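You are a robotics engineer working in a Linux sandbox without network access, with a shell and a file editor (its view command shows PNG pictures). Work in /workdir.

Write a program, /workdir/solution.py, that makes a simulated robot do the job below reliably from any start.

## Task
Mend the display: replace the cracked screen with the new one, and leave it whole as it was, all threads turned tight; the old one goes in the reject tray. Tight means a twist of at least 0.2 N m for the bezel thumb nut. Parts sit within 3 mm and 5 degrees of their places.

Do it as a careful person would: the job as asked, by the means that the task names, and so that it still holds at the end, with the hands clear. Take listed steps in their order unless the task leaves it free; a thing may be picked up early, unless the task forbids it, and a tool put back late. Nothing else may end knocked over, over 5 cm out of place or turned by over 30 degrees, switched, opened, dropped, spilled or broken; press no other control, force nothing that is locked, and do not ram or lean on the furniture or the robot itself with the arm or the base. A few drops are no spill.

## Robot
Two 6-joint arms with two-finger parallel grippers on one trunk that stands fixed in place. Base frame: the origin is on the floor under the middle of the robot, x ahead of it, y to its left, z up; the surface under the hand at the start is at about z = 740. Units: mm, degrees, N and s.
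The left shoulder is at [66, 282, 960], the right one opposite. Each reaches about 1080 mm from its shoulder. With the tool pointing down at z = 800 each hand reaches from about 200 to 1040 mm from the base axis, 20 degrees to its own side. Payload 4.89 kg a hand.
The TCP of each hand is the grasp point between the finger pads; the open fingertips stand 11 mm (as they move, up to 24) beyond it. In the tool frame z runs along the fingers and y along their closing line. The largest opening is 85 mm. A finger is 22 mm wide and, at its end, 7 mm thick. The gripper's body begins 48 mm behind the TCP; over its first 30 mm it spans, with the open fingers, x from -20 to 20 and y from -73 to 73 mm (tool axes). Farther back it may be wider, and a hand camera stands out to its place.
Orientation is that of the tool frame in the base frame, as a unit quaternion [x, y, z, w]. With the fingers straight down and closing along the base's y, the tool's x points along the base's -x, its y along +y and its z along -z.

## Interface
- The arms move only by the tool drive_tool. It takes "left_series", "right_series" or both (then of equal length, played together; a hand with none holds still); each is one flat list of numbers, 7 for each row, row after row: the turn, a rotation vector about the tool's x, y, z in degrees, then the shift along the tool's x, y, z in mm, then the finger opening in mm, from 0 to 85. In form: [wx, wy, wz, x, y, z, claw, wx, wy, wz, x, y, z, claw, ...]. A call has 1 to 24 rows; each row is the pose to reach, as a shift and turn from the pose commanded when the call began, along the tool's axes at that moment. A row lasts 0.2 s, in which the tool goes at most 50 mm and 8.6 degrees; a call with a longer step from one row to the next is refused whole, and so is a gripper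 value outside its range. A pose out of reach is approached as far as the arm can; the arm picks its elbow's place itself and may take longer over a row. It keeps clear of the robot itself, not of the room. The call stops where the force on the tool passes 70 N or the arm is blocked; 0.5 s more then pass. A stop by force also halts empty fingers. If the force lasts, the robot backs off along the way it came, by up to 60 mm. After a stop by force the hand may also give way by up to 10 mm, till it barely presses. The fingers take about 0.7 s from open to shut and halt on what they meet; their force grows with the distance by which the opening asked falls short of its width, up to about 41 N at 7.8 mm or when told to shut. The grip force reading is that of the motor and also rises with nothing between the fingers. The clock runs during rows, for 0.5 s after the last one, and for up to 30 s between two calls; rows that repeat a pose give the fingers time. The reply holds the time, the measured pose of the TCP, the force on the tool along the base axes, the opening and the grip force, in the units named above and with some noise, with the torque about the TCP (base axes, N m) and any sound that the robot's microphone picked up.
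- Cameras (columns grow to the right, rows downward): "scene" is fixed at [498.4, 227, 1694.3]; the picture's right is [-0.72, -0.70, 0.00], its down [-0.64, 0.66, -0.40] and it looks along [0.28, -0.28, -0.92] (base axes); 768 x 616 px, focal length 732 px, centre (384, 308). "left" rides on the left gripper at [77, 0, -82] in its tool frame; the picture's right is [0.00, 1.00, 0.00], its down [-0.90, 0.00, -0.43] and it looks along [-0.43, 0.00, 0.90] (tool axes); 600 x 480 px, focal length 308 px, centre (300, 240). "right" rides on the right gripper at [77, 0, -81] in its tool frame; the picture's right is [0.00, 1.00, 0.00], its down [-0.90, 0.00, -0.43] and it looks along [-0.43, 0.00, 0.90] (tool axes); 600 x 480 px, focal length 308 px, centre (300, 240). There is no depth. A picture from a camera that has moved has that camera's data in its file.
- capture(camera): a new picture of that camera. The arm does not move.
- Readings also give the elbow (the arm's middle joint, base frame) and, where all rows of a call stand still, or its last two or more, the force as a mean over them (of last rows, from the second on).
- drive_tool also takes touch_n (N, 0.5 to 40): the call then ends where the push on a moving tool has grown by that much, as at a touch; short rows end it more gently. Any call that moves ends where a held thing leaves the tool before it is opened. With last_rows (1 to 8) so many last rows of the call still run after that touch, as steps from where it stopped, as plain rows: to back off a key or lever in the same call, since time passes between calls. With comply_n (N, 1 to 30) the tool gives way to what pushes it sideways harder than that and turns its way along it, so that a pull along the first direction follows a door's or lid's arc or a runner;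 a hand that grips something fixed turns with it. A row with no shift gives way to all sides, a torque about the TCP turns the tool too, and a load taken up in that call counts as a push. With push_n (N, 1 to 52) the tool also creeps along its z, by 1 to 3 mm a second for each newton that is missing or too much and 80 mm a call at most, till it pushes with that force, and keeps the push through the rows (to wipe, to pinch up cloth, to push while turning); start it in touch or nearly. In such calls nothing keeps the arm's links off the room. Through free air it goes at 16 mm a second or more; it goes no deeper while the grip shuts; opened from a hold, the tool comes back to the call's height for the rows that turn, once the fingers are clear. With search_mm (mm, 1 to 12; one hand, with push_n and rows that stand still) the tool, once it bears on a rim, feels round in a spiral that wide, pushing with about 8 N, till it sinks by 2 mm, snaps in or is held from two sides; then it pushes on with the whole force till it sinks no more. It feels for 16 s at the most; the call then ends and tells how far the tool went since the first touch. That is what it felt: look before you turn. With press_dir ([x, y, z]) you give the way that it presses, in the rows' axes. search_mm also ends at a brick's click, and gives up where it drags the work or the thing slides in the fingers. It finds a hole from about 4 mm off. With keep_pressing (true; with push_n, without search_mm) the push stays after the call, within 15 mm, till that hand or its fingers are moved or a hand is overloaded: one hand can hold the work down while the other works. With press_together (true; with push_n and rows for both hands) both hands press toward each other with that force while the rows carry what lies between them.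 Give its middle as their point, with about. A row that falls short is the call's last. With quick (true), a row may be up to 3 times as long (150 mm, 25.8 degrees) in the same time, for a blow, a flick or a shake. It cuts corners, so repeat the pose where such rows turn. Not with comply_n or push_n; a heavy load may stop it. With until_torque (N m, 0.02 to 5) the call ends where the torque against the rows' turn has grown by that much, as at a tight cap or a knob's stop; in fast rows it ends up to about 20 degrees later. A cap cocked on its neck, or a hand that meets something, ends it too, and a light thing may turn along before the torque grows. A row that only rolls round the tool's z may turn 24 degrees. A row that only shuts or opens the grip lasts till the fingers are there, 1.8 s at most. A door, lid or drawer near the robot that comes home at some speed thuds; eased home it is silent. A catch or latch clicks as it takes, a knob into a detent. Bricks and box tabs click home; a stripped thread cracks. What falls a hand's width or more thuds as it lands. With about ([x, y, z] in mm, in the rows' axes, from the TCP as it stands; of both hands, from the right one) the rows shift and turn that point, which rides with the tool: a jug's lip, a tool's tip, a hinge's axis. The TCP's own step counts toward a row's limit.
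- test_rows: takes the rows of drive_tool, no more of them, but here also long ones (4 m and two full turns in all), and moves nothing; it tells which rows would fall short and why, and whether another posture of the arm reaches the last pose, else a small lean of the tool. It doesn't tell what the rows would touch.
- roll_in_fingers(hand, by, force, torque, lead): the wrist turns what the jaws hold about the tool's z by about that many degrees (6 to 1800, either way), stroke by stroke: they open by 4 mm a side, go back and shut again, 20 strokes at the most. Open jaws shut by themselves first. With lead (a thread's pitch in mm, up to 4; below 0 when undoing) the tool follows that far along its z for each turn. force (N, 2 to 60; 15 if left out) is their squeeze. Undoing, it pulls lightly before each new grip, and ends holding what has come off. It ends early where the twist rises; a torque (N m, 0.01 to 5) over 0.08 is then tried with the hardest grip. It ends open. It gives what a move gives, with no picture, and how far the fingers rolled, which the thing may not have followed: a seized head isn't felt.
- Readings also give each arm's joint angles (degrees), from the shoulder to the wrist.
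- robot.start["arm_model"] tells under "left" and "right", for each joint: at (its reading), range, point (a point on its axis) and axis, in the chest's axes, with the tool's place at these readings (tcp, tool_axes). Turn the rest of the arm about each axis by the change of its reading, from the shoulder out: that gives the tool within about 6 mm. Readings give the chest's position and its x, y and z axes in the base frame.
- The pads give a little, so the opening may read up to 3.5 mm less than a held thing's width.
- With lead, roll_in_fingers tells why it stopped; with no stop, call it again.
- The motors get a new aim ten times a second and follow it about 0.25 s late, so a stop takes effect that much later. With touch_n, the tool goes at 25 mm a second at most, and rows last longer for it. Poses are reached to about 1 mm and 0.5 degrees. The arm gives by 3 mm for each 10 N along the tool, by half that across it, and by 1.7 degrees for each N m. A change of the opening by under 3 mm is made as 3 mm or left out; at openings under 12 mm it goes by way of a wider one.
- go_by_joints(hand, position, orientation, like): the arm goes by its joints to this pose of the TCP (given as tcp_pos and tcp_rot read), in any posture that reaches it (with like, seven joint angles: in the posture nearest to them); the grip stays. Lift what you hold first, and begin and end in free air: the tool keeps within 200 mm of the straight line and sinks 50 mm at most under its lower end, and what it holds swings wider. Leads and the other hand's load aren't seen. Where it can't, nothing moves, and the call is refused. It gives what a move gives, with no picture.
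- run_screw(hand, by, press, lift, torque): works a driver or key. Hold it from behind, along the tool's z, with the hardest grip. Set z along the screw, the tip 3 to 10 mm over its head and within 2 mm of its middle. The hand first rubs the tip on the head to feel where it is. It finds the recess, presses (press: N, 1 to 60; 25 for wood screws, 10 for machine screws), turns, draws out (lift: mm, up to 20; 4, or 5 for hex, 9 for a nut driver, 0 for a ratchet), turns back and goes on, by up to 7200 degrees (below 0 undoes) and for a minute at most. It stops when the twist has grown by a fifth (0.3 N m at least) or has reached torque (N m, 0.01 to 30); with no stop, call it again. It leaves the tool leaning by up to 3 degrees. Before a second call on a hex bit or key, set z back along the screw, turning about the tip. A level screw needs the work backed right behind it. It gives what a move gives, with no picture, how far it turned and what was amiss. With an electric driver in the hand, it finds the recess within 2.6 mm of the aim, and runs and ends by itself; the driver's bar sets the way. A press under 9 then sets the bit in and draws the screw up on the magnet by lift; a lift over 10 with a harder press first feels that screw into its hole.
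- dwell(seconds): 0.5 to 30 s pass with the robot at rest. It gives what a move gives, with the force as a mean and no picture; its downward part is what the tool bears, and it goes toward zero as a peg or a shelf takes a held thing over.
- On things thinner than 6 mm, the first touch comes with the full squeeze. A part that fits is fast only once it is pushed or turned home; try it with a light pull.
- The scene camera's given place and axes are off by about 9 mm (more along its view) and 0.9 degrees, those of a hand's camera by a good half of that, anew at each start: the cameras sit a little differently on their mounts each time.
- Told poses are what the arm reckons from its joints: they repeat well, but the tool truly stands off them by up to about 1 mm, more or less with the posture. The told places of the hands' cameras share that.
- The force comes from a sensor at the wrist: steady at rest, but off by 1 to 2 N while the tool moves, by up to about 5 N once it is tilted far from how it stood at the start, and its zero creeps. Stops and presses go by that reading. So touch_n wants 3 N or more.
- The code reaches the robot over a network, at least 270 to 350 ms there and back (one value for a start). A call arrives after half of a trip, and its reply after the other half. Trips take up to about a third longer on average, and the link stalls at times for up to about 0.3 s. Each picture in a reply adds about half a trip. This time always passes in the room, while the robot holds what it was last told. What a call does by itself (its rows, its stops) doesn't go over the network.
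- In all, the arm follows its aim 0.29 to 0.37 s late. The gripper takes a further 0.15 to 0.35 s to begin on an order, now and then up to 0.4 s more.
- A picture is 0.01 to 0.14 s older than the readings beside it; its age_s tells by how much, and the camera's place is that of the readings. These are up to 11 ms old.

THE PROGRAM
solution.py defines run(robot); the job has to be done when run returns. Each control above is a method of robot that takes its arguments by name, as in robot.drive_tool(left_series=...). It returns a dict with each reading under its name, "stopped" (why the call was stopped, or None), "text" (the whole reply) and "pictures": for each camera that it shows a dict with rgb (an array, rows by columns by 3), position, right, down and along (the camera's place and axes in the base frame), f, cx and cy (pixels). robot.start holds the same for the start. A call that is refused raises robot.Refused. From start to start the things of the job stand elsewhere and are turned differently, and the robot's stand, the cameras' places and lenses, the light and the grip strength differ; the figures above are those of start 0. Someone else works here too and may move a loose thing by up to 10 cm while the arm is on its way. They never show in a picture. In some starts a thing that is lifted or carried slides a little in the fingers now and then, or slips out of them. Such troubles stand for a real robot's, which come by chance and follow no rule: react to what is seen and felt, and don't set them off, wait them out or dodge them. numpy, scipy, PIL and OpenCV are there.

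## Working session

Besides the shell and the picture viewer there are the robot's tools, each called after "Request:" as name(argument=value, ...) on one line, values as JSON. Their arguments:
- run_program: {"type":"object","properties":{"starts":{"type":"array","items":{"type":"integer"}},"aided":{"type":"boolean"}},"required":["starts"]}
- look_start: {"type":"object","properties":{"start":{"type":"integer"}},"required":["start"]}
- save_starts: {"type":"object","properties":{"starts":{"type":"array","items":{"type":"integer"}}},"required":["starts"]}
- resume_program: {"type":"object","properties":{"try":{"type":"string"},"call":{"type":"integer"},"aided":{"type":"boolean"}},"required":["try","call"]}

Start 0 reads:
clock: 0.0
left_tcp_pos: [684.6, 311.3, 1056.0]
left_tcp_rot: [0.001, 1.0, 0.0, 0.001]
left_wrist_force: [0.0, 0.0, 0.0]
left_moment: [0.0, 0.0, 0.0]
left_opening: 85.2
left_grasp_force: 0.1
left_joint angles: [-2.3, 18.2, 0.0, 81.4, 99.8, 90.0, -2.4]
left_elbow: [193.1, 418.2, 1364.1]
right_tcp_pos: [683.2, -204.4, 1005.1]
right_tcp_rot: [0.001, 1.0, 0.0, -0.001]
right_wrist_force: [0.0, 0.0, 0.0]
right_moment: [0.0, 0.0, 0.0]
right_opening: 85.2
right_grasp_force: 0.0
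right_joint angles: [7.4, 23.3, 0.0, 82.0, 105.2, 90.0, 7.4]
right_elbow: [226.1, -392.1, 1350.0]
chest position: [0.2, -0.0, 959.9]
chest axes: [[1.0, 0.0, 0.0], [0.0, 1.0, 0.0], [0.0, 0.0, 1.0]]
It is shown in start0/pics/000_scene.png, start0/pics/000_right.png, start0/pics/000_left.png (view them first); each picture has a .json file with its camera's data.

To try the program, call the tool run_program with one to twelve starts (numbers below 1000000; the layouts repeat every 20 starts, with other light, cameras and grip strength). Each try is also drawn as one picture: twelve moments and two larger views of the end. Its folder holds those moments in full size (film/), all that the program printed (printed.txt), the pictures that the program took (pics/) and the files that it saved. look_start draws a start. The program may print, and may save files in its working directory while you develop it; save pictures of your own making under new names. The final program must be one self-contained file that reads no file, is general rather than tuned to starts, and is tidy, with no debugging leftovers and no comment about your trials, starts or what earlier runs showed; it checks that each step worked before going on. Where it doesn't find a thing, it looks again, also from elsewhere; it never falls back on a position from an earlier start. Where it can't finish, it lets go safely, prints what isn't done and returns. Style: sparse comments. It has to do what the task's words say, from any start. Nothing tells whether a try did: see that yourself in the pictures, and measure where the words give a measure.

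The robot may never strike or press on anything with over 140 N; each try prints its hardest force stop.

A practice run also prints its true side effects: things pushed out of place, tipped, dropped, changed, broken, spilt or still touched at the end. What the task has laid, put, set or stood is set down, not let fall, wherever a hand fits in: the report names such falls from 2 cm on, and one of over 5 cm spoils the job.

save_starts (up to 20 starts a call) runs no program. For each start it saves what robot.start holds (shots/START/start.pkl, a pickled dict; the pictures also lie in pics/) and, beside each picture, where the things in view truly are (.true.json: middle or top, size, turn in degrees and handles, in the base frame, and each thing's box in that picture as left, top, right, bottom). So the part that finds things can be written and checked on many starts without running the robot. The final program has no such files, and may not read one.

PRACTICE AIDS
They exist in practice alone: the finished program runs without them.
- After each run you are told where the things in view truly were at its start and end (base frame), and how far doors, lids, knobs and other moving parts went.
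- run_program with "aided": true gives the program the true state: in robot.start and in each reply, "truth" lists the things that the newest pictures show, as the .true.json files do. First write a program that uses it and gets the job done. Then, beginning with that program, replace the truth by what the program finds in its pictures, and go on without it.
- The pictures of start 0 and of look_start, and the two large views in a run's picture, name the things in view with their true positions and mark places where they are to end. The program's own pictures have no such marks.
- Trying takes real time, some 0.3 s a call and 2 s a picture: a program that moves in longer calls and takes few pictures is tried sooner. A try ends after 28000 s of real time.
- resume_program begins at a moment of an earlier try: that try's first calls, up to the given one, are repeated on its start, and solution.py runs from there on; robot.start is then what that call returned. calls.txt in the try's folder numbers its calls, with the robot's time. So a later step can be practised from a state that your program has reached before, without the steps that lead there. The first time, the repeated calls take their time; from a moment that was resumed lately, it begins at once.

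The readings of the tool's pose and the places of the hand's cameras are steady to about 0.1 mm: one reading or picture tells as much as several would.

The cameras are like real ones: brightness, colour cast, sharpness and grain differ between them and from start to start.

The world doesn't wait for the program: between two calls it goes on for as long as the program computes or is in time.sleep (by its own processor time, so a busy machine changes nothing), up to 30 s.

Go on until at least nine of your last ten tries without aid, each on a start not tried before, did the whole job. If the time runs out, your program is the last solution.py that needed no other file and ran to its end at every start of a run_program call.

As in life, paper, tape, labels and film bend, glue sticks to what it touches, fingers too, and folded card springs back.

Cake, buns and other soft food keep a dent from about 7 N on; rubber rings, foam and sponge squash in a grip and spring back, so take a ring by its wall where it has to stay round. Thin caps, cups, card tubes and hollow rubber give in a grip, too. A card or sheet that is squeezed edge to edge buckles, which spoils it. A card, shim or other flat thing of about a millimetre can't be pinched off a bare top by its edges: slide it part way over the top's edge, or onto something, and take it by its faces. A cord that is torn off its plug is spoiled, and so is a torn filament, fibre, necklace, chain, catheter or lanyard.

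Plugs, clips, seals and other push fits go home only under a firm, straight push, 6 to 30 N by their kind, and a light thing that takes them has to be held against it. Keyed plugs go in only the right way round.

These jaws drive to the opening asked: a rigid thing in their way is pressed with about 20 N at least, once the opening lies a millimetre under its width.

```bash
cd /workdir; ls -laR . | head -50; cat start0/pics/*.json; nproc; free -g; python3 -V
```

```text
.:
total 16
drwxr-xr-x  4 agent agent 4096 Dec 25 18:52 .
drwxr-xr-x 22 root  root  4096 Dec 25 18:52 ..
drwxr-xr-x  2 agent agent 4096 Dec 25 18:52 pics
drwxr-xr-x  3 agent agent 4096 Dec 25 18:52 start0

./pics:
total 8
drwxr-xr-x 2 agent agent 4096 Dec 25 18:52 .
drwxr-xr-x 4 agent agent 4096 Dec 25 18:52 ..

./start0:
total 12
drwxr-xr-x 3 agent agent 4096 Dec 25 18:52 .
drwxr-xr-x 4 agent agent 4096 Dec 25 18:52 ..
drwxr-xr-x 2 agent agent 4096 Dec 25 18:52 pics

./start0/pics:
total 1364
drwxr-xr-x 2 agent agent   4096 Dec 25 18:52 .
drwxr-xr-x 3 agent agent   4096 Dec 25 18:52 ..
-rw-r--r-- 1 agent agent    195 Jan  1  1970 000_left.json
-rw-r--r-- 1 agent agent 339916 Jan  1  1970 000_left.png
-rw-r--r-- 1 agent agent    196 Jan  1  1970 000_right.json
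-rw-r--r-- 1 agent agent 353262 Jan  1  1970 000_right.png
-rw-r--r-- 1 agent agent    194 Jan  1  1970 000_scene.json
-rw-r--r-- 1 agent agent 675859 Jan  1  1970 000_scene.png
{"position": [608.1, 311.7, 1136.8], "right": [0.0022, 1.0, -0.0017], "down": [0.9026, -0.0012, 0.4307], "along": [0.4307, -0.0025, -0.9026], "f": 307.7, "cx": 300.0, "cy": 240.0, "age_s": 0.096}{"position": [607.7, -204.1, 1086.0], "right": [0.0018, 1.0, -0.0015], "down": [0.9035, -0.0009, 0.4285], "along": [0.4285, -0.0022, -0.9035], "f": 307.7, "cx": 300.0, "cy": 240.0, "age_s": 0.098}{"position": [498.4, 227.0, 1694.3], "right": [-0.7184, -0.6957, 0.0], "down": [-0.639, 0.6599, -0.3953], "along": [0.275, -0.284, -0.9185], "f": 731.7, "cx": 384.0, "cy": 308.0, "age_s": 0.126}2
               total        used        free      shared  buff/cache   available
Mem:               3           0           3           0           0           3
Swap:              0           0           0
Python 3.13.15
```

View /workdir/start0/pics/000_scene.png

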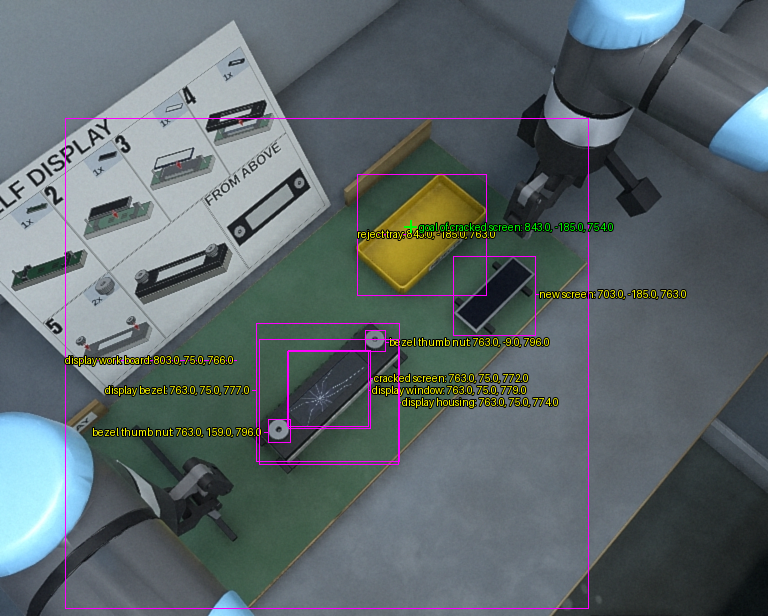

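View /workdir/start0/pics/000_right.png

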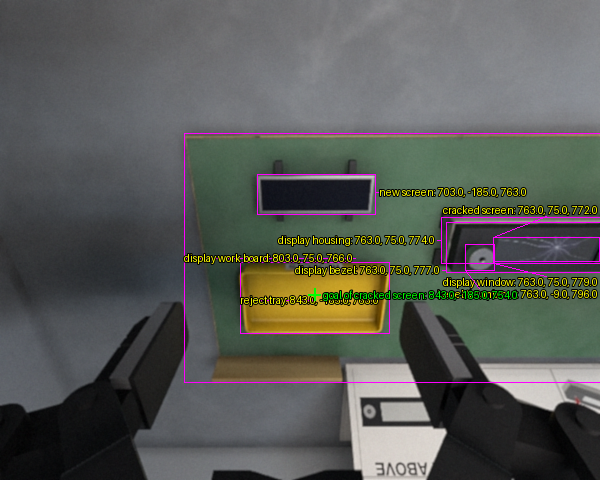

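View /workdir/start0/pics/000_left.png

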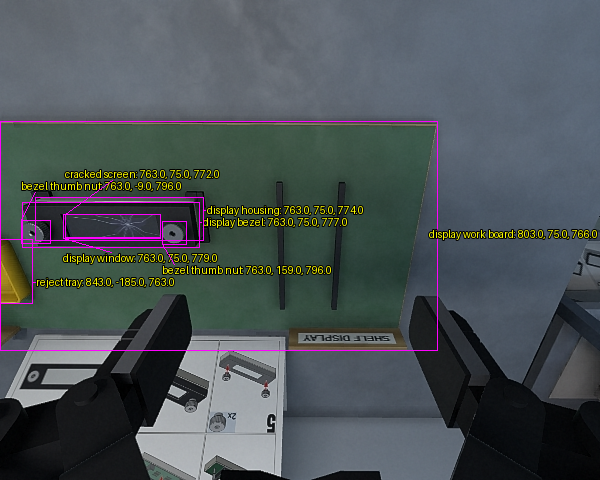

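Request:
save_starts(starts=[0,1,2,3,4,5,6,7,8,9,10,11,12,13,14,15,16,17,18,19])

```text
shots/0: start.pkl, pics/000_scene.true.json, pics/000_right.true.json, pics/000_left.true.json
shots/1: start.pkl, pics/000_scene.true.json, pics/000_right.true.json, pics/000_left.true.json
shots/2: start.pkl, pics/000_scene.true.json, pics/000_right.true.json, pics/000_left.true.json
shots/3: start.pkl, pics/000_scene.true.json, pics/000_right.true.json, pics/000_left.true.json
shots/4: start.pkl, pics/000_scene.true.json, pics/000_right.true.json, pics/000_left.true.json
shots/5: start.pkl, pics/000_scene.true.json, pics/000_right.true.json, pics/000_left.true.json
shots/6: start.pkl, pics/000_scene.true.json, pics/000_right.true.json, pics/000_left.true.json
shots/7: start.pkl, pics/000_scene.true.json, pics/000_right.true.json, pics/000_left.true.json
shots/8: start.pkl, pics/000_scene.true.json, pics/000_right.true.json, pics/000_left.true.json
shots/9: start.pkl, pics/000_scene.true.json, pics/000_right.true.json, pics/000_left.true.json
shots/10: start.pkl, pics/000_scene.true.json, pics/000_right.true.json, pics/000_left.true.json
shots/11: start.pkl, pics/000_scene.true.json, pics/000_right.true.json, pics/000_left.true.json
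shots/12: start.pkl, pics/000_scene.true.json, pics/000_right.true.json, pics/000_left.true.json
shots/13: start.pkl, pics/000_scene.true.json, pics/000_right.true.json, pics/000_left.true.json
shots/14: start.pkl, pics/000_scene.true.json, pics/000_right.true.json, pics/000_left.true.json
shots/15: start.pkl, pics/000_scene.true.json, pics/000_right.true.json, pics/000_left.true.json
shots/16: start.pkl, pics/000_scene.true.json, pics/000_right.true.json, pics/000_left.true.json
shots/17: start.pkl, pics/000_scene.true.json, pics/000_right.true.json, pics/000_left.true.json
shots/18: start.pkl, pics/000_scene.true.json, pics/000_right.true.json, pics/000_left.true.json
shots/19: start.pkl, pics/000_scene.true.json, pics/000_right.true.json, pics/000_left.true.json
```

```bash
cd /workdir; ls -R shots/0; cat shots/0/pics/000_scene.true.json; echo; python3 -c "
import pickle
d=pickle.load(open('shots/0/start.pkl','rb'))
for k,v in d.items():
    if k=='pictures':
        for c,p in v.items(): print(c,{a:(b if a!='rgb' else b.shape) for a,b in p.items()})
    else: print(k,':',v)
"; pip list 2>/dev/null
```

```text
shots/0:
pics
start.pkl

shots/0/pics:
000_left.json
000_left.png
000_left.true.json
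000_right.json
000_right.png
000_right.true.json
000_scene.json
000_scene.png
000_scene.true.json
{"time_s": 0.0, "things": [{"name": "new screen", "centre": [703.0, -185.0, 763.0], "size": [125.0, 42.0, 9.0], "yaw": -90.0, "tilt": 0, "foot_top_z": [759.0, 768.0], "box": [453, 256, 535, 335]}, {"name": "display window", "centre": [763.0, 75.0, 779.0], "size": [125.0, 42.0, 5.0], "yaw": -90.0, "tilt": 0, "foot_top_z": [777.0, 782.0], "box": [287, 351, 368, 426]}, {"name": "display bezel", "centre": [763.0, 75.0, 777.0], "size": [204.0, 55.0, 17.0], "yaw": -90.0, "tilt": 0, "foot_top_z": [769.0, 786.0], "box": [256, 323, 399, 461]}, {"name": "bezel thumb nut", "centre": [763.0, 159.0, 796.0], "size": [26.0, 26.0, 20.0], "yaw": -90.0, "tilt": 0, "foot_top_z": [786.0, 806.0], "box": [268, 419, 290, 442]}, {"name": "bezel thumb nut", "centre": [763.0, -9.0, 796.0], "size": [26.0, 26.0, 20.0], "yaw": -90.0, "tilt": 0, "foot_top_z": [786.0, 806.0], "box": [365, 330, 385, 351]}, {"name": "cracked screen", "centre": [763.0, 75.0, 772.0], "size": [125.0, 42.0, 9.0], "yaw": -90.0, "tilt": 0, "foot_top_z": [768.0, 777.0], "box": [288, 350, 370, 428]}, {"name": "reject tray", "top": [843.0, -185.0, 754.0], "size": [170.0, 84.0], "yaw": -90.0}, {"name": "reject tray", "centre": [843.0, -185.0, 763.0], "size": [180.0, 95.0, 26.0], "yaw": -90.0, "tilt": 0, "foot_top_z": [750.0, 776.0], "box": [357, 174, 486, 295]}, {"name": "display housing", "centre": [763.0, 75.0, 774.0], "size": [204.0, 55.0, 48.0], "yaw": -90.0, "tilt": 0, "foot_top_z": [750.0, 798.0], "box": [259, 339, 398, 464]}, {"name": "display work board", "centre": [803.0, 75.0, 766.0], "size": [800.0, 320.0, 52.0], "yaw": -90.0, "tilt": 0, "foot_top_z": [740.0, 792.0], "box": [65, 118, 588, 608]}]}
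stopped : None
text : clock: 0.0
left_tcp_pos: [684.6, 311.3, 1056.0]
left_tcp_rot: [0.001, 1.0, 0.0, 0.001]
left_wrist_force: [0.0, 0.0, 0.0]
left_moment: [0.0, 0.0, 0.0]
left_opening: 85.2
left_grasp_force: 0.1
left_joint angles: [-2.3, 18.2, 0.0, 81.4, 99.8, 90.0, -2.4]
left_elbow: [193.1, 418.2, 1364.1]
right_tcp_pos: [683.2, -204.4, 1005.1]
right_tcp_rot: [0.001, 1.0, 0.0, -0.001]
right_wrist_force: [0.0, 0.0, 0.0]
right_moment: [0.0, 0.0, 0.0]
right_opening: 85.2
right_grasp_force: 0.0
right_joint angles: [7.4, 23.3, 0.0, 82.0, 105.2, 90.0, 7.4]
right_elbow: [226.1, -392.1, 1350.0]
chest position: [0.2, -0.0, 959.9]
chest axes: [[1.0, 0.0, 0.0], [0.0, 1.0, 0.0], [0.0, 0.0, 1.0]]
clock : 0.0
left_tcp_pos : [684.6, 311.3, 1056.0]
left_tcp_rot : [0.001, 1.0, 0.0, 0.001]
left_wrist_force : [0.0, 0.0, 0.0]
left_moment : [0.0, 0.0, 0.0]
left_opening : 85.2
left_grasp_force : 0.1
left_joint angles : [-2.3, 18.2, 0.0, 81.4, 99.8, 90.0, -2.4]
left_elbow : [193.1, 418.2, 1364.1]
right_tcp_pos : [683.2, -204.4, 1005.1]
right_tcp_rot : [0.001, 1.0, 0.0, -0.001]
right_wrist_force : [0.0, 0.0, 0.0]
right_moment : [0.0, 0.0, 0.0]
right_opening : 85.2
right_grasp_force : 0.0
right_joint angles : [7.4, 23.3, 0.0, 82.0, 105.2, 90.0, 7.4]
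right_elbow : [226.1, -392.1, 1350.0]
chest position : [0.2, -0.0, 959.9]
chest axes : [[1.0, 0.0, 0.0], [0.0, 1.0, 0.0], [0.0, 0.0, 1.0]]
scene {'position': array([ 498.4,  227. , 1694.3]), 'right': array([-0.7184, -0.6957,  0.    ]), 'down': array([-0.639 ,  0.6599, -0.3953]), 'along': array([ 0.275 , -0.284 , -0.9185]), 'f': 731.7, 'cx': 384.0, 'cy': 308.0, 'age_s': 0.126, 'rgb': (616, 768, 3)}
right {'position': array([ 607.7, -204.1, 1086. ]), 'right': array([ 0.0018,  1.    , -0.0015]), 'down': array([ 9.035e-01, -9.000e-04,  4.285e-01]), 'along': array([ 0.4285, -0.0022, -0.9035]), 'f': 307.7, 'cx': 300.0, 'cy': 240.0, 'age_s': 0.098, 'rgb': (480, 600, 3)}
left {'position': array([ 608.1,  311.7, 1136.8]), 'right': array([ 0.0022,  1.    , -0.0017]), 'down': array([ 0.9026, -0.0012,  0.4307]), 'along': array([ 0.4307, -0.0025, -0.9026]), 'f': 307.7, 'cx': 300.0, 'cy': 240.0, 'age_s': 0.096, 'rgb': (480, 600, 3)}
arm_model : {'left': {'at': [-2.34, 18.23, 0.0, 81.45, 99.76, 89.96, -2.43], 'range': [[-170.0, 170.0], [-95.0, 112.0], [0.0, 0.0], [2.0, 164.0], [-66.0, 273.0], [-170.0, 170.0], [-175.0, 175.0]], 'point': [[60.0, 420.0, 0.0], [65.6, 282.1, 0.0], [65.6, 282.1, 0.0], [193.1, 418.4, 403.7], [579.2, 434.2, 337.8], [584.4, 307.3, 337.8], [684.5, 311.3, 237.9]], 'axis': [[0.0, 0.0, -1.0], [-0.0408, 0.9992, 0.0], [0.0, 0.0, 0.0], [-0.0408, 0.9992, 0.0], [0.0408, -0.9992, 0.0], [0.9992, 0.0408, 0.0014], [-0.0015, 0.0007, 1.0]], 'slides': [False, False, False, False, False, False, False], 'tcp': [684.7, 311.2, 95.9], 'tool_axes': [[-1.0, 0.0016, -0.0015], [0.0016, 1.0, -0.0007], [0.0015, -0.0007, -1.0]]}, 'right': {'at': [7.37, 23.25, 0.0, 82.0, 105.19, 90.01, 7.42], 'range': [[-170.0, 170.0], [-95.0, 112.0], [0.0, 0.0], [2.0, 164.0], [-66.0, 273.0], [-170.0, 170.0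], [-175.0, 175.0]], 'point': [[60.0, -420.0, 0.0], [42.3, -283.1, 0.0], [42.3, -283.1, 0.0], [225.5, -391.5, 390.5], [600.6, -343.0, 287.3], [584.3, -217.0, 287.3], [683.4, -204.2, 187.2]], 'axis': [[0.0, 0.0, 1.0], [-0.1283, 0.9917, 0.0], [0.0, 0.0, 0.0], [-0.1283, 0.9917, 0.0], [0.1283, -0.9917, 0.0], [-0.9917, -0.1283, 0.001], [-0.001, -0.0002, -1.0]], 'slides': [False, False, False, False, False, False, False], 'tcp': [683.2, -204.3, 45.2], 'tool_axes': [[-1.0, 0.0009, 0.001], [0.0009, 1.0, -0.0002], [-0.001, -0.0002, -1.0]]}}
```

```bash
cd /workdir; cat > tbl.py <<'E'
import json,pickle,glob
for s in range(20):
    d=pickle.load(open(f'shots/{s}/start.pkl','rb'))
    print('==',s,d['left_tcp_pos'],d['right_tcp_pos'],d['chest position'],d['pictures']['scene']['position'],d['pictures']['scene']['f'],d['pictures']['left']['f'],d['pictures']['right']['f'])
    seen={}
    for c in ['scene','left','right']:
        for t in json.load(open(f'shots/{s}/pics/000_{c}.true.json'))['things']:
            seen[(t['name'],tuple(t.get('centre',t.get('top'))))]=t
    for k,t in seen.items():
        print('   ',k,t['size'],t['yaw'],t.get('foot_top_z'))
E
python3 tbl.py
```

```text
== 0 [684.6, 311.3, 1056.0] [683.2, -204.4, 1005.1] [0.2, -0.0, 959.9] [ 498.4  227.  1694.3] 731.7 307.7 307.7
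    ('new screen', (703.0, -185.0, 763.0)) [125.0, 42.0, 9.0] -90.0 [759.0, 768.0]
    ('display window', (763.0, 75.0, 779.0)) [125.0, 42.0, 5.0] -90.0 [777.0, 782.0]
    ('display bezel', (763.0, 75.0, 777.0)) [204.0, 55.0, 17.0] -90.0 [769.0, 786.0]
    ('bezel thumb nut', (763.0, 159.0, 796.0)) [26.0, 26.0, 20.0] -90.0 [786.0, 806.0]
    ('bezel thumb nut', (763.0, -9.0, 796.0)) [26.0, 26.0, 20.0] -90.0 [786.0, 806.0]
    ('cracked screen', (763.0, 75.0, 772.0)) [125.0, 42.0, 9.0] -90.0 [768.0, 777.0]
    ('reject tray', (843.0, -185.0, 754.0)) [170.0, 84.0] -90.0 None
    ('reject tray', (843.0, -185.0, 763.0)) [180.0, 95.0, 26.0] -90.0 [750.0, 776.0]
    ('display housing', (763.0, 75.0, 774.0)) [204.0, 55.0, 48.0] -90.0 [750.0, 798.0]
    ('display work board', (803.0, 75.0, 766.0)) [800.0, 320.0, 52.0] -90.0 [740.0, 792.0]
== 1 [540.6, 147.1, 1057.6] [687.8, -329.6, 1002.5] [-0.0, 0.0, 960.0] [ 646.9  349.  1601.9] 757.8 307.7 307.7
    ('new screen', (753.0, -285.0, 763.0)) [125.0, 42.0, 9.0] -90.0 [759.0, 768.0]
    ('display window', (813.0, -25.0, 779.0)) [125.0, 42.0, 5.0] -90.0 [777.0, 782.0]
    ('display bezel', (813.0, -25.0, 777.0)) [204.0, 55.0, 17.0] -90.0 [769.0, 786.0]
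    ('bezel thumb nut', (813.0, 59.0, 796.0)) [26.0, 26.0, 20.0] -90.0 [786.0, 806.0]
    ('bezel thumb nut', (813.0, -109.0, 796.0)) [26.0, 26.0, 20.0] -90.0 [786.0, 806.0]
    ('cracked screen', (813.0, -25.0, 772.0)) [125.0, 42.0, 9.0] -90.0 [768.0, 777.0]
    ('reject tray', (852.0, -270.0, 754.0)) [170.0, 84.0] 97.0 None
    ('reject tray', (852.0, -270.0, 763.0)) [180.0, 95.0, 26.0] 97.0 [750.0, 776.0]
    ('display housing', (813.0, -25.0, 774.0)) [204.0, 55.0, 48.0] -90.0 [750.0, 798.0]
    ('display work board', (853.0, -25.0, 766.0)) [800.0, 320.0, 52.0] -90.0 [740.0, 792.0]
== 2 [588.3, 274.5, 990.4] [581.8, -182.9, 1080.2] [0.0, -0.1, 960.0] [ 334.1  168.4 1676.4] 763.9 307.7 307.7
    ('new screen', (603.0, -185.0, 763.0)) [125.0, 42.0, 9.0] -90.0 [759.0, 768.0]
    ('display window', (663.0, 75.0, 779.0)) [125.0, 42.0, 5.0] -90.0 [777.0, 782.0]
    ('display bezel', (663.0, 75.0, 777.0)) [204.0, 55.0, 17.0] -90.0 [769.0, 786.0]
    ('bezel thumb nut', (663.0, 159.0, 796.0)) [26.0, 26.0, 20.0] -90.0 [786.0, 806.0]
    ('bezel thumb nut', (663.0, -9.0, 796.0)) [26.0, 26.0, 20.0] -90.0 [786.0, 806.0]
    ('cracked screen', (663.0, 75.0, 772.0)) [125.0, 42.0, 9.0] -90.0 [768.0, 777.0]
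    ('reject tray', (743.0, -185.0, 754.0)) [170.0, 84.0] -90.0 None
    ('display housing', (663.0, 75.0, 774.0)) [204.0, 55.0, 48.0] -90.0 [750.0, 798.0]
    ('display work board', (703.0, 75.0, 766.0)) [800.0, 320.0, 52.0] -90.0 [740.0, 792.0]
    ('reject tray', (743.0, -185.0, 763.0)) [180.0, 95.0, 26.0] -90.0 [750.0, 776.0]
== 3 [673.6, 254.9, 1028.1] [506.4, -240.3, 1098.2] [0.1, 0.1, 960.1] [ 515.2 -104.4 1731.4] 600.6 307.7 307.7
    ('new screen', (653.0, -185.0, 763.0)) [125.0, 42.0, 9.0] -90.0 [759.0, 768.0]
    ('display window', (713.0, 75.0, 779.0)) [125.0, 42.0, 5.0] -90.0 [777.0, 782.0]
    ('display bezel', (713.0, 75.0, 777.0)) [204.0, 55.0, 17.0] -90.0 [769.0, 786.0]
    ('bezel thumb nut', (713.0, 159.0, 796.0)) [26.0, 26.0, 20.0] -90.0 [786.0, 806.0]
    ('bezel thumb nut', (713.0, -9.0, 796.0)) [26.0, 26.0, 20.0] -90.0 [786.0, 806.0]
    ('cracked screen', (713.0, 75.0, 772.0)) [125.0, 42.0, 9.0] -90.0 [768.0, 777.0]
    ('reject tray', (793.0, -185.0, 754.0)) [170.0, 84.0] -90.0 None
    ('display housing', (713.0, 75.0, 774.0)) [204.0, 55.0, 48.0] -90.0 [750.0, 798.0]
    ('display work board', (753.0, 75.0, 766.0)) [800.0, 320.0, 52.0] -90.0 [740.0, 792.0]
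    ('display leaflet', (1033.0, 75.0, 873.0)) [420.0, 193.0, 265.0] -90.0 [740.0, 1005.0]
    ('reject tray', (793.0, -185.0, 763.0)) [180.0, 95.0, 26.0] -90.0 [750.0, 776.0]
== 4 [519.3, 211.8, 1061.9] [539.4, -309.8, 1027.1] [0.0, 0.0, 960.0] [ 542.   -35.6 1739.6] 760.4 307.7 307.7
    ('new screen', (653.0, -235.0, 763.0)) [125.0, 42.0, 9.0] -90.0 [759.0, 768.0]
    ('display window', (713.0, 25.0, 779.0)) [125.0, 42.0, 5.0] -90.0 [777.0, 782.0]
    ('display bezel', (713.0, 25.0, 777.0)) [204.0, 55.0, 17.0] -90.0 [769.0, 786.0]
    ('bezel thumb nut', (713.0, 109.0, 796.0)) [26.0, 26.0, 20.0] -90.0 [786.0, 806.0]
    ('bezel thumb nut', (713.0, -59.0, 796.0)) [26.0, 26.0, 20.0] -90.0 [786.0, 806.0]
    ('cracked screen', (713.0, 25.0, 772.0)) [125.0, 42.0, 9.0] -90.0 [768.0, 777.0]
    ('reject tray', (793.0, -235.0, 754.0)) [170.0, 84.0] -90.0 None
    ('reject tray', (793.0, -235.0, 763.0)) [180.0, 95.0, 26.0] -90.0 [750.0, 776.0]
    ('display housing', (713.0, 25.0, 774.0)) [204.0, 55.0, 48.0] -90.0 [750.0, 798.0]
    ('display work board', (753.0, 25.0, 766.0)) [800.0, 320.0, 52.0] -90.0 [740.0, 792.0]
== 5 [545.9, 282.3, 991.2] [645.0, -208.0, 1047.8] [-0.1, -0.1, 959.9] [ 443.3  557.4 1452.7] 753.0 307.7 307.7
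    ('new screen', (703.0, -185.0, 763.0)) [125.0, 42.0, 9.0] -90.0 [759.0, 768.0]
    ('display window', (763.0, 75.0, 779.0)) [125.0, 42.0, 5.0] -90.0 [777.0, 782.0]
    ('display bezel', (763.0, 75.0, 777.0)) [204.0, 55.0, 17.0] -90.0 [769.0, 786.0]
    ('bezel thumb nut', (763.0, 159.0, 796.0)) [26.0, 26.0, 20.0] -90.0 [786.0, 806.0]
    ('bezel thumb nut', (763.0, -9.0, 796.0)) [26.0, 26.0, 20.0] -90.0 [786.0, 806.0]
    ('cracked screen', (763.0, 75.0, 772.0)) [125.0, 42.0, 9.0] -90.0 [768.0, 777.0]
    ('reject tray', (843.0, -185.0, 754.0)) [170.0, 84.0] -90.0 None
    ('reject tray', (843.0, -185.0, 763.0)) [180.0, 95.0, 26.0] -90.0 [750.0, 776.0]
    ('display housing', (763.0, 75.0, 774.0)) [204.0, 55.0, 48.0] -90.0 [750.0, 798.0]
    ('display work board', (803.0, 75.0, 766.0)) [800.0, 320.0, 52.0] -90.0 [740.0, 792.0]
== 6 [503.1, 246.9, 1100.3] [556.9, -219.5, 1084.0] [-0.0, -0.1, 959.9] [ 481.2  772.7 1770.1] 846.2 307.7 307.7
    ('new screen', (703.0, -185.0, 763.0)) [125.0, 42.0, 9.0] -90.0 [759.0, 768.0]
    ('display window', (763.0, 75.0, 779.0)) [125.0, 42.0, 5.0] -90.0 [777.0, 782.0]
    ('display bezel', (763.0, 75.0, 777.0)) [204.0, 55.0, 17.0] -90.0 [769.0, 786.0]
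    ('bezel thumb nut', (763.0, 159.0, 796.0)) [26.0, 26.0, 20.0] -90.0 [786.0, 806.0]
    ('bezel thumb nut', (763.0, -9.0, 796.0)) [26.0, 26.0, 20.0] -90.0 [786.0, 806.0]
    ('cracked screen', (763.0, 75.0, 772.0)) [125.0, 42.0, 9.0] -90.0 [768.0, 777.0]
    ('reject tray', (843.0, -185.0, 754.0)) [170.0, 84.0] -90.0 None
    ('reject tray', (843.0, -185.0, 763.0)) [180.0, 95.0, 26.0] -90.0 [750.0, 776.0]
== 7 [562.7, 303.9, 993.8] [507.5, -237.2, 1054.9] [0.2, 0.0, 960.0] [ 445.   746.7 1797.6] 846.2 307.7 307.7
    ('new screen', (703.0, -185.0, 763.0)) [125.0, 42.0, 9.0] -90.0 [759.0, 768.0]
    ('display window', (763.0, 75.0, 779.0)) [125.0, 42.0, 5.0] -90.0 [777.0, 782.0]
    ('display bezel', (763.0, 75.0, 777.0)) [204.0, 55.0, 17.0] -90.0 [769.0, 786.0]
    ('bezel thumb nut', (763.0, 159.0, 796.0)) [26.0, 26.0, 20.0] -90.0 [786.0, 806.0]
    ('bezel thumb nut', (763.0, -9.0, 796.0)) [26.0, 26.0, 20.0] -90.0 [786.0, 806.0]
    ('cracked screen', (763.0, 75.0, 772.0)) [125.0, 42.0, 9.0] -90.0 [768.0, 777.0]
    ('reject tray', (843.0, -185.0, 754.0)) [170.0, 84.0] -90.0 None
    ('display housing', (763.0, 75.0, 774.0)) [204.0, 55.0, 48.0] -90.0 [750.0, 798.0]
    ('display work board', (803.0, 75.0, 766.0)) [800.0, 320.0, 52.0] -90.0 [740.0, 792.0]
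== 8 [628.9, 233.1, 1024.3] [524.2, -198.5, 1017.8] [0.1, -0.0, 960.0] [ 133.4  881.7 1513.7] 846.2 307.7 307.7
    ('new screen', (603.0, -185.0, 763.0)) [125.0, 42.0, 9.0] -90.0 [759.0, 768.0]
    ('display window', (663.0, 75.0, 779.0)) [125.0, 42.0, 5.0] -90.0 [777.0, 782.0]
    ('display bezel', (663.0, 75.0, 777.0)) [204.0, 55.0, 17.0] -90.0 [769.0, 786.0]
    ('bezel thumb nut', (663.0, 159.0, 796.0)) [26.0, 26.0, 20.0] -90.0 [786.0, 806.0]
    ('bezel thumb nut', (663.0, -9.0, 796.0)) [26.0, 26.0, 20.0] -90.0 [786.0, 806.0]
    ('cracked screen', (663.0, 75.0, 772.0)) [125.0, 42.0, 9.0] -90.0 [768.0, 777.0]
    ('reject tray', (743.0, -185.0, 754.0)) [170.0, 84.0] -90.0 None
    ('display housing', (663.0, 75.0, 774.0)) [204.0, 55.0, 48.0] -90.0 [750.0, 798.0]
    ('display work board', (703.0, 75.0, 766.0)) [800.0, 320.0, 52.0] -90.0 [740.0, 792.0]
    ('reject tray', (743.0, -185.0, 763.0)) [180.0, 95.0, 26.0] -90.0 [750.0, 776.0]
    ('display leaflet', (983.0, 75.0, 873.0)) [420.0, 193.0, 265.0] -90.0 [740.0, 1005.0]
== 9 [670.8, 329.9, 1002.9] [639.6, -271.5, 993.8] [0.0, -0.0, 960.0] [ 253.8  546.4 1831.6] 846.2 307.7 307.7
    ('new screen', (753.0, -185.0, 763.0)) [125.0, 42.0, 9.0] -90.0 [759.0, 768.0]
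    ('display window', (813.0, 75.0, 779.0)) [125.0, 42.0, 5.0] -90.0 [777.0, 782.0]
    ('display bezel', (813.0, 75.0, 777.0)) [204.0, 55.0, 17.0] -90.0 [769.0, 786.0]
    ('bezel thumb nut', (813.0, 159.0, 796.0)) [26.0, 26.0, 20.0] -90.0 [786.0, 806.0]
    ('bezel thumb nut', (813.0, -9.0, 796.0)) [26.0, 26.0, 20.0] -90.0 [786.0, 806.0]
    ('cracked screen', (813.0, 75.0, 772.0)) [125.0, 42.0, 9.0] -90.0 [768.0, 777.0]
    ('reject tray', (866.0, -162.0, 754.0)) [170.0, 84.0] -103.0 None
    ('reject tray', (866.0, -162.0, 763.0)) [180.0, 95.0, 26.0] -103.0 [750.0, 776.0]
    ('display housing', (813.0, 75.0, 774.0)) [204.0, 55.0, 48.0] -90.0 [750.0, 798.0]
    ('display work board', (853.0, 75.0, 766.0)) [800.0, 320.0, 52.0] -90.0 [740.0, 792.0]
== 10 [540.6, 148.0, 1086.0] [639.9, -348.7, 1001.6] [0.1, -0.0, 959.8] [ 523.5  365.3 1605.5] 753.1 307.7 307.7
    ('new screen', (653.0, -235.0, 763.0)) [125.0, 42.0, 9.0] -90.0 [759.0, 768.0]
    ('display window', (713.0, 25.0, 779.0)) [125.0, 42.0, 5.0] -90.0 [777.0, 782.0]
    ('display bezel', (713.0, 25.0, 777.0)) [204.0, 55.0, 17.0] -90.0 [769.0, 786.0]
    ('bezel thumb nut', (713.0, 109.0, 796.0)) [26.0, 26.0, 20.0] -90.0 [786.0, 806.0]
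    ('bezel thumb nut', (713.0, -59.0, 796.0)) [26.0, 26.0, 20.0] -90.0 [786.0, 806.0]
    ('cracked screen', (713.0, 25.0, 772.0)) [125.0, 42.0, 9.0] -90.0 [768.0, 777.0]
    ('reject tray', (793.0, -235.0, 754.0)) [170.0, 84.0] -90.0 None
    ('reject tray', (793.0, -235.0, 763.0)) [180.0, 95.0, 26.0] -90.0 [750.0, 776.0]
    ('display housing', (713.0, 25.0, 774.0)) [204.0, 55.0, 48.0] -90.0 [750.0, 798.0]
    ('display work board', (753.0, 25.0, 766.0)) [800.0, 320.0, 52.0] -90.0 [740.0, 792.0]
== 11 [663.8, 358.8, 1010.0] [673.5, -270.4, 1019.2] [0.0, 0.2, 960.0] [ 462.9  456.3 1611.6] 761.5 307.7 307.7
    ('new screen', (703.0, -185.0, 763.0)) [125.0, 42.0, 9.0] -90.0 [759.0, 768.0]
    ('display window', (763.0, 75.0, 779.0)) [125.0, 42.0, 5.0] -90.0 [777.0, 782.0]
    ('display bezel', (763.0, 75.0, 777.0)) [204.0, 55.0, 17.0] -90.0 [769.0, 786.0]
    ('bezel thumb nut', (763.0, 159.0, 796.0)) [26.0, 26.0, 20.0] -90.0 [786.0, 806.0]
    ('bezel thumb nut', (763.0, -9.0, 796.0)) [26.0, 26.0, 20.0] -90.0 [786.0, 806.0]
    ('cracked screen', (763.0, 75.0, 772.0)) [125.0, 42.0, 9.0] -90.0 [768.0, 777.0]
    ('reject tray', (843.0, -185.0, 754.0)) [170.0, 84.0] -90.0 None
    ('reject tray', (843.0, -185.0, 763.0)) [180.0, 95.0, 26.0] -90.0 [750.0, 776.0]
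    ('display housing', (763.0, 75.0, 774.0)) [204.0, 55.0, 48.0] -90.0 [750.0, 798.0]
    ('display work board', (803.0, 75.0, 766.0)) [800.0, 320.0, 52.0] -90.0 [740.0, 792.0]
== 12 [602.9, 228.1, 1053.4] [590.9, -301.3, 1098.0] [0.3, -0.2, 959.9] [  41.6 1098.7 1880.8] 846.2 307.7 307.7
    ('new screen', (603.0, -185.0, 763.0)) [125.0, 42.0, 9.0] -90.0 [759.0, 768.0]
    ('display window', (663.0, 75.0, 779.0)) [125.0, 42.0, 5.0] -90.0 [777.0, 782.0]
    ('display bezel', (663.0, 75.0, 777.0)) [204.0, 55.0, 17.0] -90.0 [769.0, 786.0]
    ('bezel thumb nut', (663.0, 159.0, 796.0)) [26.0, 26.0, 20.0] -90.0 [786.0, 806.0]
    ('bezel thumb nut', (663.0, -9.0, 796.0)) [26.0, 26.0, 20.0] -90.0 [786.0, 806.0]
    ('cracked screen', (663.0, 75.0, 772.0)) [125.0, 42.0, 9.0] -90.0 [768.0, 777.0]
    ('reject tray', (743.0, -185.0, 754.0)) [170.0, 84.0] -90.0 None
    ('display housing', (663.0, 75.0, 774.0)) [204.0, 55.0, 48.0] -90.0 [750.0, 798.0]
    ('display work board', (703.0, 75.0, 766.0)) [800.0, 320.0, 52.0] -90.0 [740.0, 792.0]
    ('reject tray', (743.0, -185.0, 763.0)) [180.0, 95.0, 26.0] -90.0 [750.0, 776.0]
== 13 [653.1, 294.5, 1041.7] [702.7, -274.5, 995.7] [-0.0, -0.1, 959.9] [ 418.4  113.7 1678.7] 802.3 307.7 307.7
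    ('new screen', (703.0, -185.0, 763.0)) [125.0, 42.0, 9.0] -90.0 [759.0, 768.0]
    ('display window', (763.0, 75.0, 779.0)) [125.0, 42.0, 5.0] -90.0 [777.0, 782.0]
    ('display bezel', (763.0, 75.0, 777.0)) [204.0, 55.0, 17.0] -90.0 [769.0, 786.0]
    ('bezel thumb nut', (763.0, 159.0, 796.0)) [26.0, 26.0, 20.0] -90.0 [786.0, 806.0]
    ('bezel thumb nut', (763.0, -9.0, 796.0)) [26.0, 26.0, 20.0] -90.0 [786.0, 806.0]
    ('cracked screen', (763.0, 75.0, 772.0)) [125.0, 42.0, 9.0] -90.0 [768.0, 777.0]
    ('reject tray', (843.0, -185.0, 754.0)) [170.0, 84.0] -90.0 None
    ('reject tray', (843.0, -185.0, 763.0)) [180.0, 95.0, 26.0] -90.0 [750.0, 776.0]
    ('display housing', (763.0, 75.0, 774.0)) [204.0, 55.0, 48.0] -90.0 [750.0, 798.0]
    ('display work board', (803.0, 75.0, 766.0)) [800.0, 320.0, 52.0] -90.0 [740.0, 792.0]
== 14 [622.2, 181.9, 1077.0] [570.4, -237.9, 1007.2] [0.0, 0.1, 960.0] [ 594.2  394.6 1578.8] 726.6 307.7 307.7
    ('new screen', (803.0, -235.0, 763.0)) [125.0, 42.0, 9.0] -90.0 [759.0, 768.0]
    ('display window', (863.0, 25.0, 779.0)) [125.0, 42.0, 5.0] -90.0 [777.0, 782.0]
    ('display bezel', (863.0, 25.0, 777.0)) [204.0, 55.0, 17.0] -90.0 [769.0, 786.0]
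    ('bezel thumb nut', (863.0, 109.0, 796.0)) [26.0, 26.0, 20.0] -90.0 [786.0, 806.0]
    ('bezel thumb nut', (863.0, -59.0, 796.0)) [26.0, 26.0, 20.0] -90.0 [786.0, 806.0]
    ('cracked screen', (863.0, 25.0, 772.0)) [125.0, 42.0, 9.0] -90.0 [768.0, 777.0]
    ('reject tray', (943.0, -235.0, 754.0)) [170.0, 84.0] -90.0 None
    ('display housing', (863.0, 25.0, 774.0)) [204.0, 55.0, 48.0] -90.0 [750.0, 798.0]
    ('reject tray', (943.0, -235.0, 763.0)) [180.0, 95.0, 26.0] -90.0 [750.0, 776.0]
== 15 [642.7, 235.4, 1084.3] [517.4, -215.3, 1072.0] [0.0, 0.2, 960.0] [ 383.8 -132.5 1698.4] 653.2 307.7 307.7
    ('new screen', (653.0, -185.0, 763.0)) [125.0, 42.0, 9.0] -90.0 [759.0, 768.0]
    ('display window', (713.0, 75.0, 779.0)) [125.0, 42.0, 5.0] -90.0 [777.0, 782.0]
    ('display bezel', (713.0, 75.0, 777.0)) [204.0, 55.0, 17.0] -90.0 [769.0, 786.0]
    ('bezel thumb nut', (713.0, 159.0, 796.0)) [26.0, 26.0, 20.0] -90.0 [786.0, 806.0]
    ('bezel thumb nut', (713.0, -9.0, 796.0)) [26.0, 26.0, 20.0] -90.0 [786.0, 806.0]
    ('cracked screen', (713.0, 75.0, 772.0)) [125.0, 42.0, 9.0] -90.0 [768.0, 777.0]
    ('reject tray', (793.0, -185.0, 754.0)) [170.0, 84.0] -90.0 None
    ('display housing', (713.0, 75.0, 774.0)) [204.0, 55.0, 48.0] -90.0 [750.0, 798.0]
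    ('display work board', (753.0, 75.0, 766.0)) [800.0, 320.0, 52.0] -90.0 [740.0, 792.0]
    ('reject tray', (793.0, -185.0, 763.0)) [180.0, 95.0, 26.0] -90.0 [750.0, 776.0]
== 16 [525.9, 193.7, 1061.8] [668.6, -346.5, 1031.5] [0.1, 0.0, 960.1] [ 616.3  481.6 1550.8] 846.2 307.7 307.7
    ('new screen', (703.0, -235.0, 763.0)) [125.0, 42.0, 9.0] -90.0 [759.0, 768.0]
    ('display window', (763.0, 25.0, 779.0)) [125.0, 42.0, 5.0] -90.0 [777.0, 782.0]
    ('display bezel', (763.0, 25.0, 777.0)) [204.0, 55.0, 17.0] -90.0 [769.0, 786.0]
    ('bezel thumb nut', (763.0, 109.0, 796.0)) [26.0, 26.0, 20.0] -90.0 [786.0, 806.0]
    ('bezel thumb nut', (763.0, -59.0, 796.0)) [26.0, 26.0, 20.0] -90.0 [786.0, 806.0]
    ('cracked screen', (763.0, 25.0, 772.0)) [125.0, 42.0, 9.0] -90.0 [768.0, 777.0]
    ('reject tray', (843.0, -235.0, 754.0)) [170.0, 84.0] -90.0 None
    ('reject tray', (843.0, -235.0, 763.0)) [180.0, 95.0, 26.0] -90.0 [750.0, 776.0]
    ('display housing', (763.0, 25.0, 774.0)) [204.0, 55.0, 48.0] -90.0 [750.0, 798.0]
== 17 [585.9, 235.9, 1100.6] [684.9, -242.0, 1001.1] [0.2, 0.0, 960.1] [ 334.   891.1 1621.9] 846.2 307.7 307.7
    ('new screen', (603.0, -185.0, 763.0)) [125.0, 42.0, 9.0] -90.0 [759.0, 768.0]
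    ('display window', (663.0, 75.0, 779.0)) [125.0, 42.0, 5.0] -90.0 [777.0, 782.0]
    ('display bezel', (663.0, 75.0, 777.0)) [204.0, 55.0, 17.0] -90.0 [769.0, 786.0]
    ('bezel thumb nut', (663.0, 159.0, 796.0)) [26.0, 26.0, 20.0] -90.0 [786.0, 806.0]
    ('bezel thumb nut', (663.0, -9.0, 796.0)) [26.0, 26.0, 20.0] -90.0 [786.0, 806.0]
    ('cracked screen', (663.0, 75.0, 772.0)) [125.0, 42.0, 9.0] -90.0 [768.0, 777.0]
    ('reject tray', (743.0, -185.0, 754.0)) [170.0, 84.0] -90.0 None
    ('reject tray', (743.0, -185.0, 763.0)) [180.0, 95.0, 26.0] -90.0 [750.0, 776.0]
    ('display housing', (663.0, 75.0, 774.0)) [204.0, 55.0, 48.0] -90.0 [750.0, 798.0]
    ('display work board', (703.0, 75.0, 766.0)) [800.0, 320.0, 52.0] -90.0 [740.0, 792.0]
== 18 [565.2, 269.4, 1024.1] [620.6, -202.1, 1098.2] [0.1, 0.1, 960.1] [ 573.5  455.5 1591.1] 747.1 307.7 307.7
    ('new screen', (703.0, -185.0, 763.0)) [125.0, 42.0, 9.0] -90.0 [759.0, 768.0]
    ('display window', (763.0, 75.0, 779.0)) [125.0, 42.0, 5.0] -90.0 [777.0, 782.0]
    ('display bezel', (763.0, 75.0, 777.0)) [204.0, 55.0, 17.0] -90.0 [769.0, 786.0]
    ('bezel thumb nut', (763.0, 159.0, 796.0)) [26.0, 26.0, 20.0] -90.0 [786.0, 806.0]
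    ('bezel thumb nut', (763.0, -9.0, 796.0)) [26.0, 26.0, 20.0] -90.0 [786.0, 806.0]
    ('cracked screen', (763.0, 75.0, 772.0)) [125.0, 42.0, 9.0] -90.0 [768.0, 777.0]
    ('reject tray', (843.0, -185.0, 754.0)) [170.0, 84.0] -90.0 None
    ('display housing', (763.0, 75.0, 774.0)) [204.0, 55.0, 48.0] -90.0 [750.0, 798.0]
    ('reject tray', (843.0, -185.0, 763.0)) [180.0, 95.0, 26.0] -90.0 [750.0, 776.0]
    ('display work board', (803.0, 75.0, 766.0)) [800.0, 320.0, 52.0] -90.0 [740.0, 792.0]
== 19 [661.2, 246.7, 1020.3] [562.6, -191.9, 1071.1] [-0.2, -0.0, 959.9] [ 503.7  178.9 1734.4] 716.8 307.7 307.7
    ('new screen', (653.0, -185.0, 763.0)) [125.0, 42.0, 9.0] -90.0 [759.0, 768.0]
    ('display window', (713.0, 75.0, 779.0)) [125.0, 42.0, 5.0] -90.0 [777.0, 782.0]
    ('display bezel', (713.0, 75.0, 777.0)) [204.0, 55.0, 17.0] -90.0 [769.0, 786.0]
    ('bezel thumb nut', (713.0, 159.0, 796.0)) [26.0, 26.0, 20.0] -90.0 [786.0, 806.0]
    ('bezel thumb nut', (713.0, -9.0, 796.0)) [26.0, 26.0, 20.0] -90.0 [786.0, 806.0]
    ('cracked screen', (713.0, 75.0, 772.0)) [125.0, 42.0, 9.0] -90.0 [768.0, 777.0]
    ('reject tray', (793.0, -185.0, 754.0)) [170.0, 84.0] -90.0 None
    ('display housing', (713.0, 75.0, 774.0)) [204.0, 55.0, 48.0] -90.0 [750.0, 798.0]
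    ('display work board', (753.0, 75.0, 766.0)) [800.0, 320.0, 52.0] -90.0 [740.0, 792.0]
    ('reject tray', (793.0, -185.0, 763.0)) [180.0, 95.0, 26.0] -90.0 [750.0, 776.0]
    ('display leaflet', (1028.0, 111.0, 873.0)) [420.0, 193.0, 265.0] -90.0 [740.0, 1005.0]
```

```bash
cd /workdir; python3 -c "
from PIL import Image
import numpy as np
for k in range(2):
  W=Image.new('RGB',(4*480,3*385))
  for i in range(10):
    s=k*10+i
    W.paste(Image.open(f'shots/{s}/pics/000_scene.png').resize((480,385)),((i%4)*480,(i//4)*385))
  W.save(f'pics/m{k}.png')
im=Image.open('shots/0/pics/000_scene.png').crop((0,20,340,400)).resize((1360,1520),Image.LANCZOS).rotate(-35,expand=False); im.save('pics/sheet.png')
"
```

```text
(no output)
```

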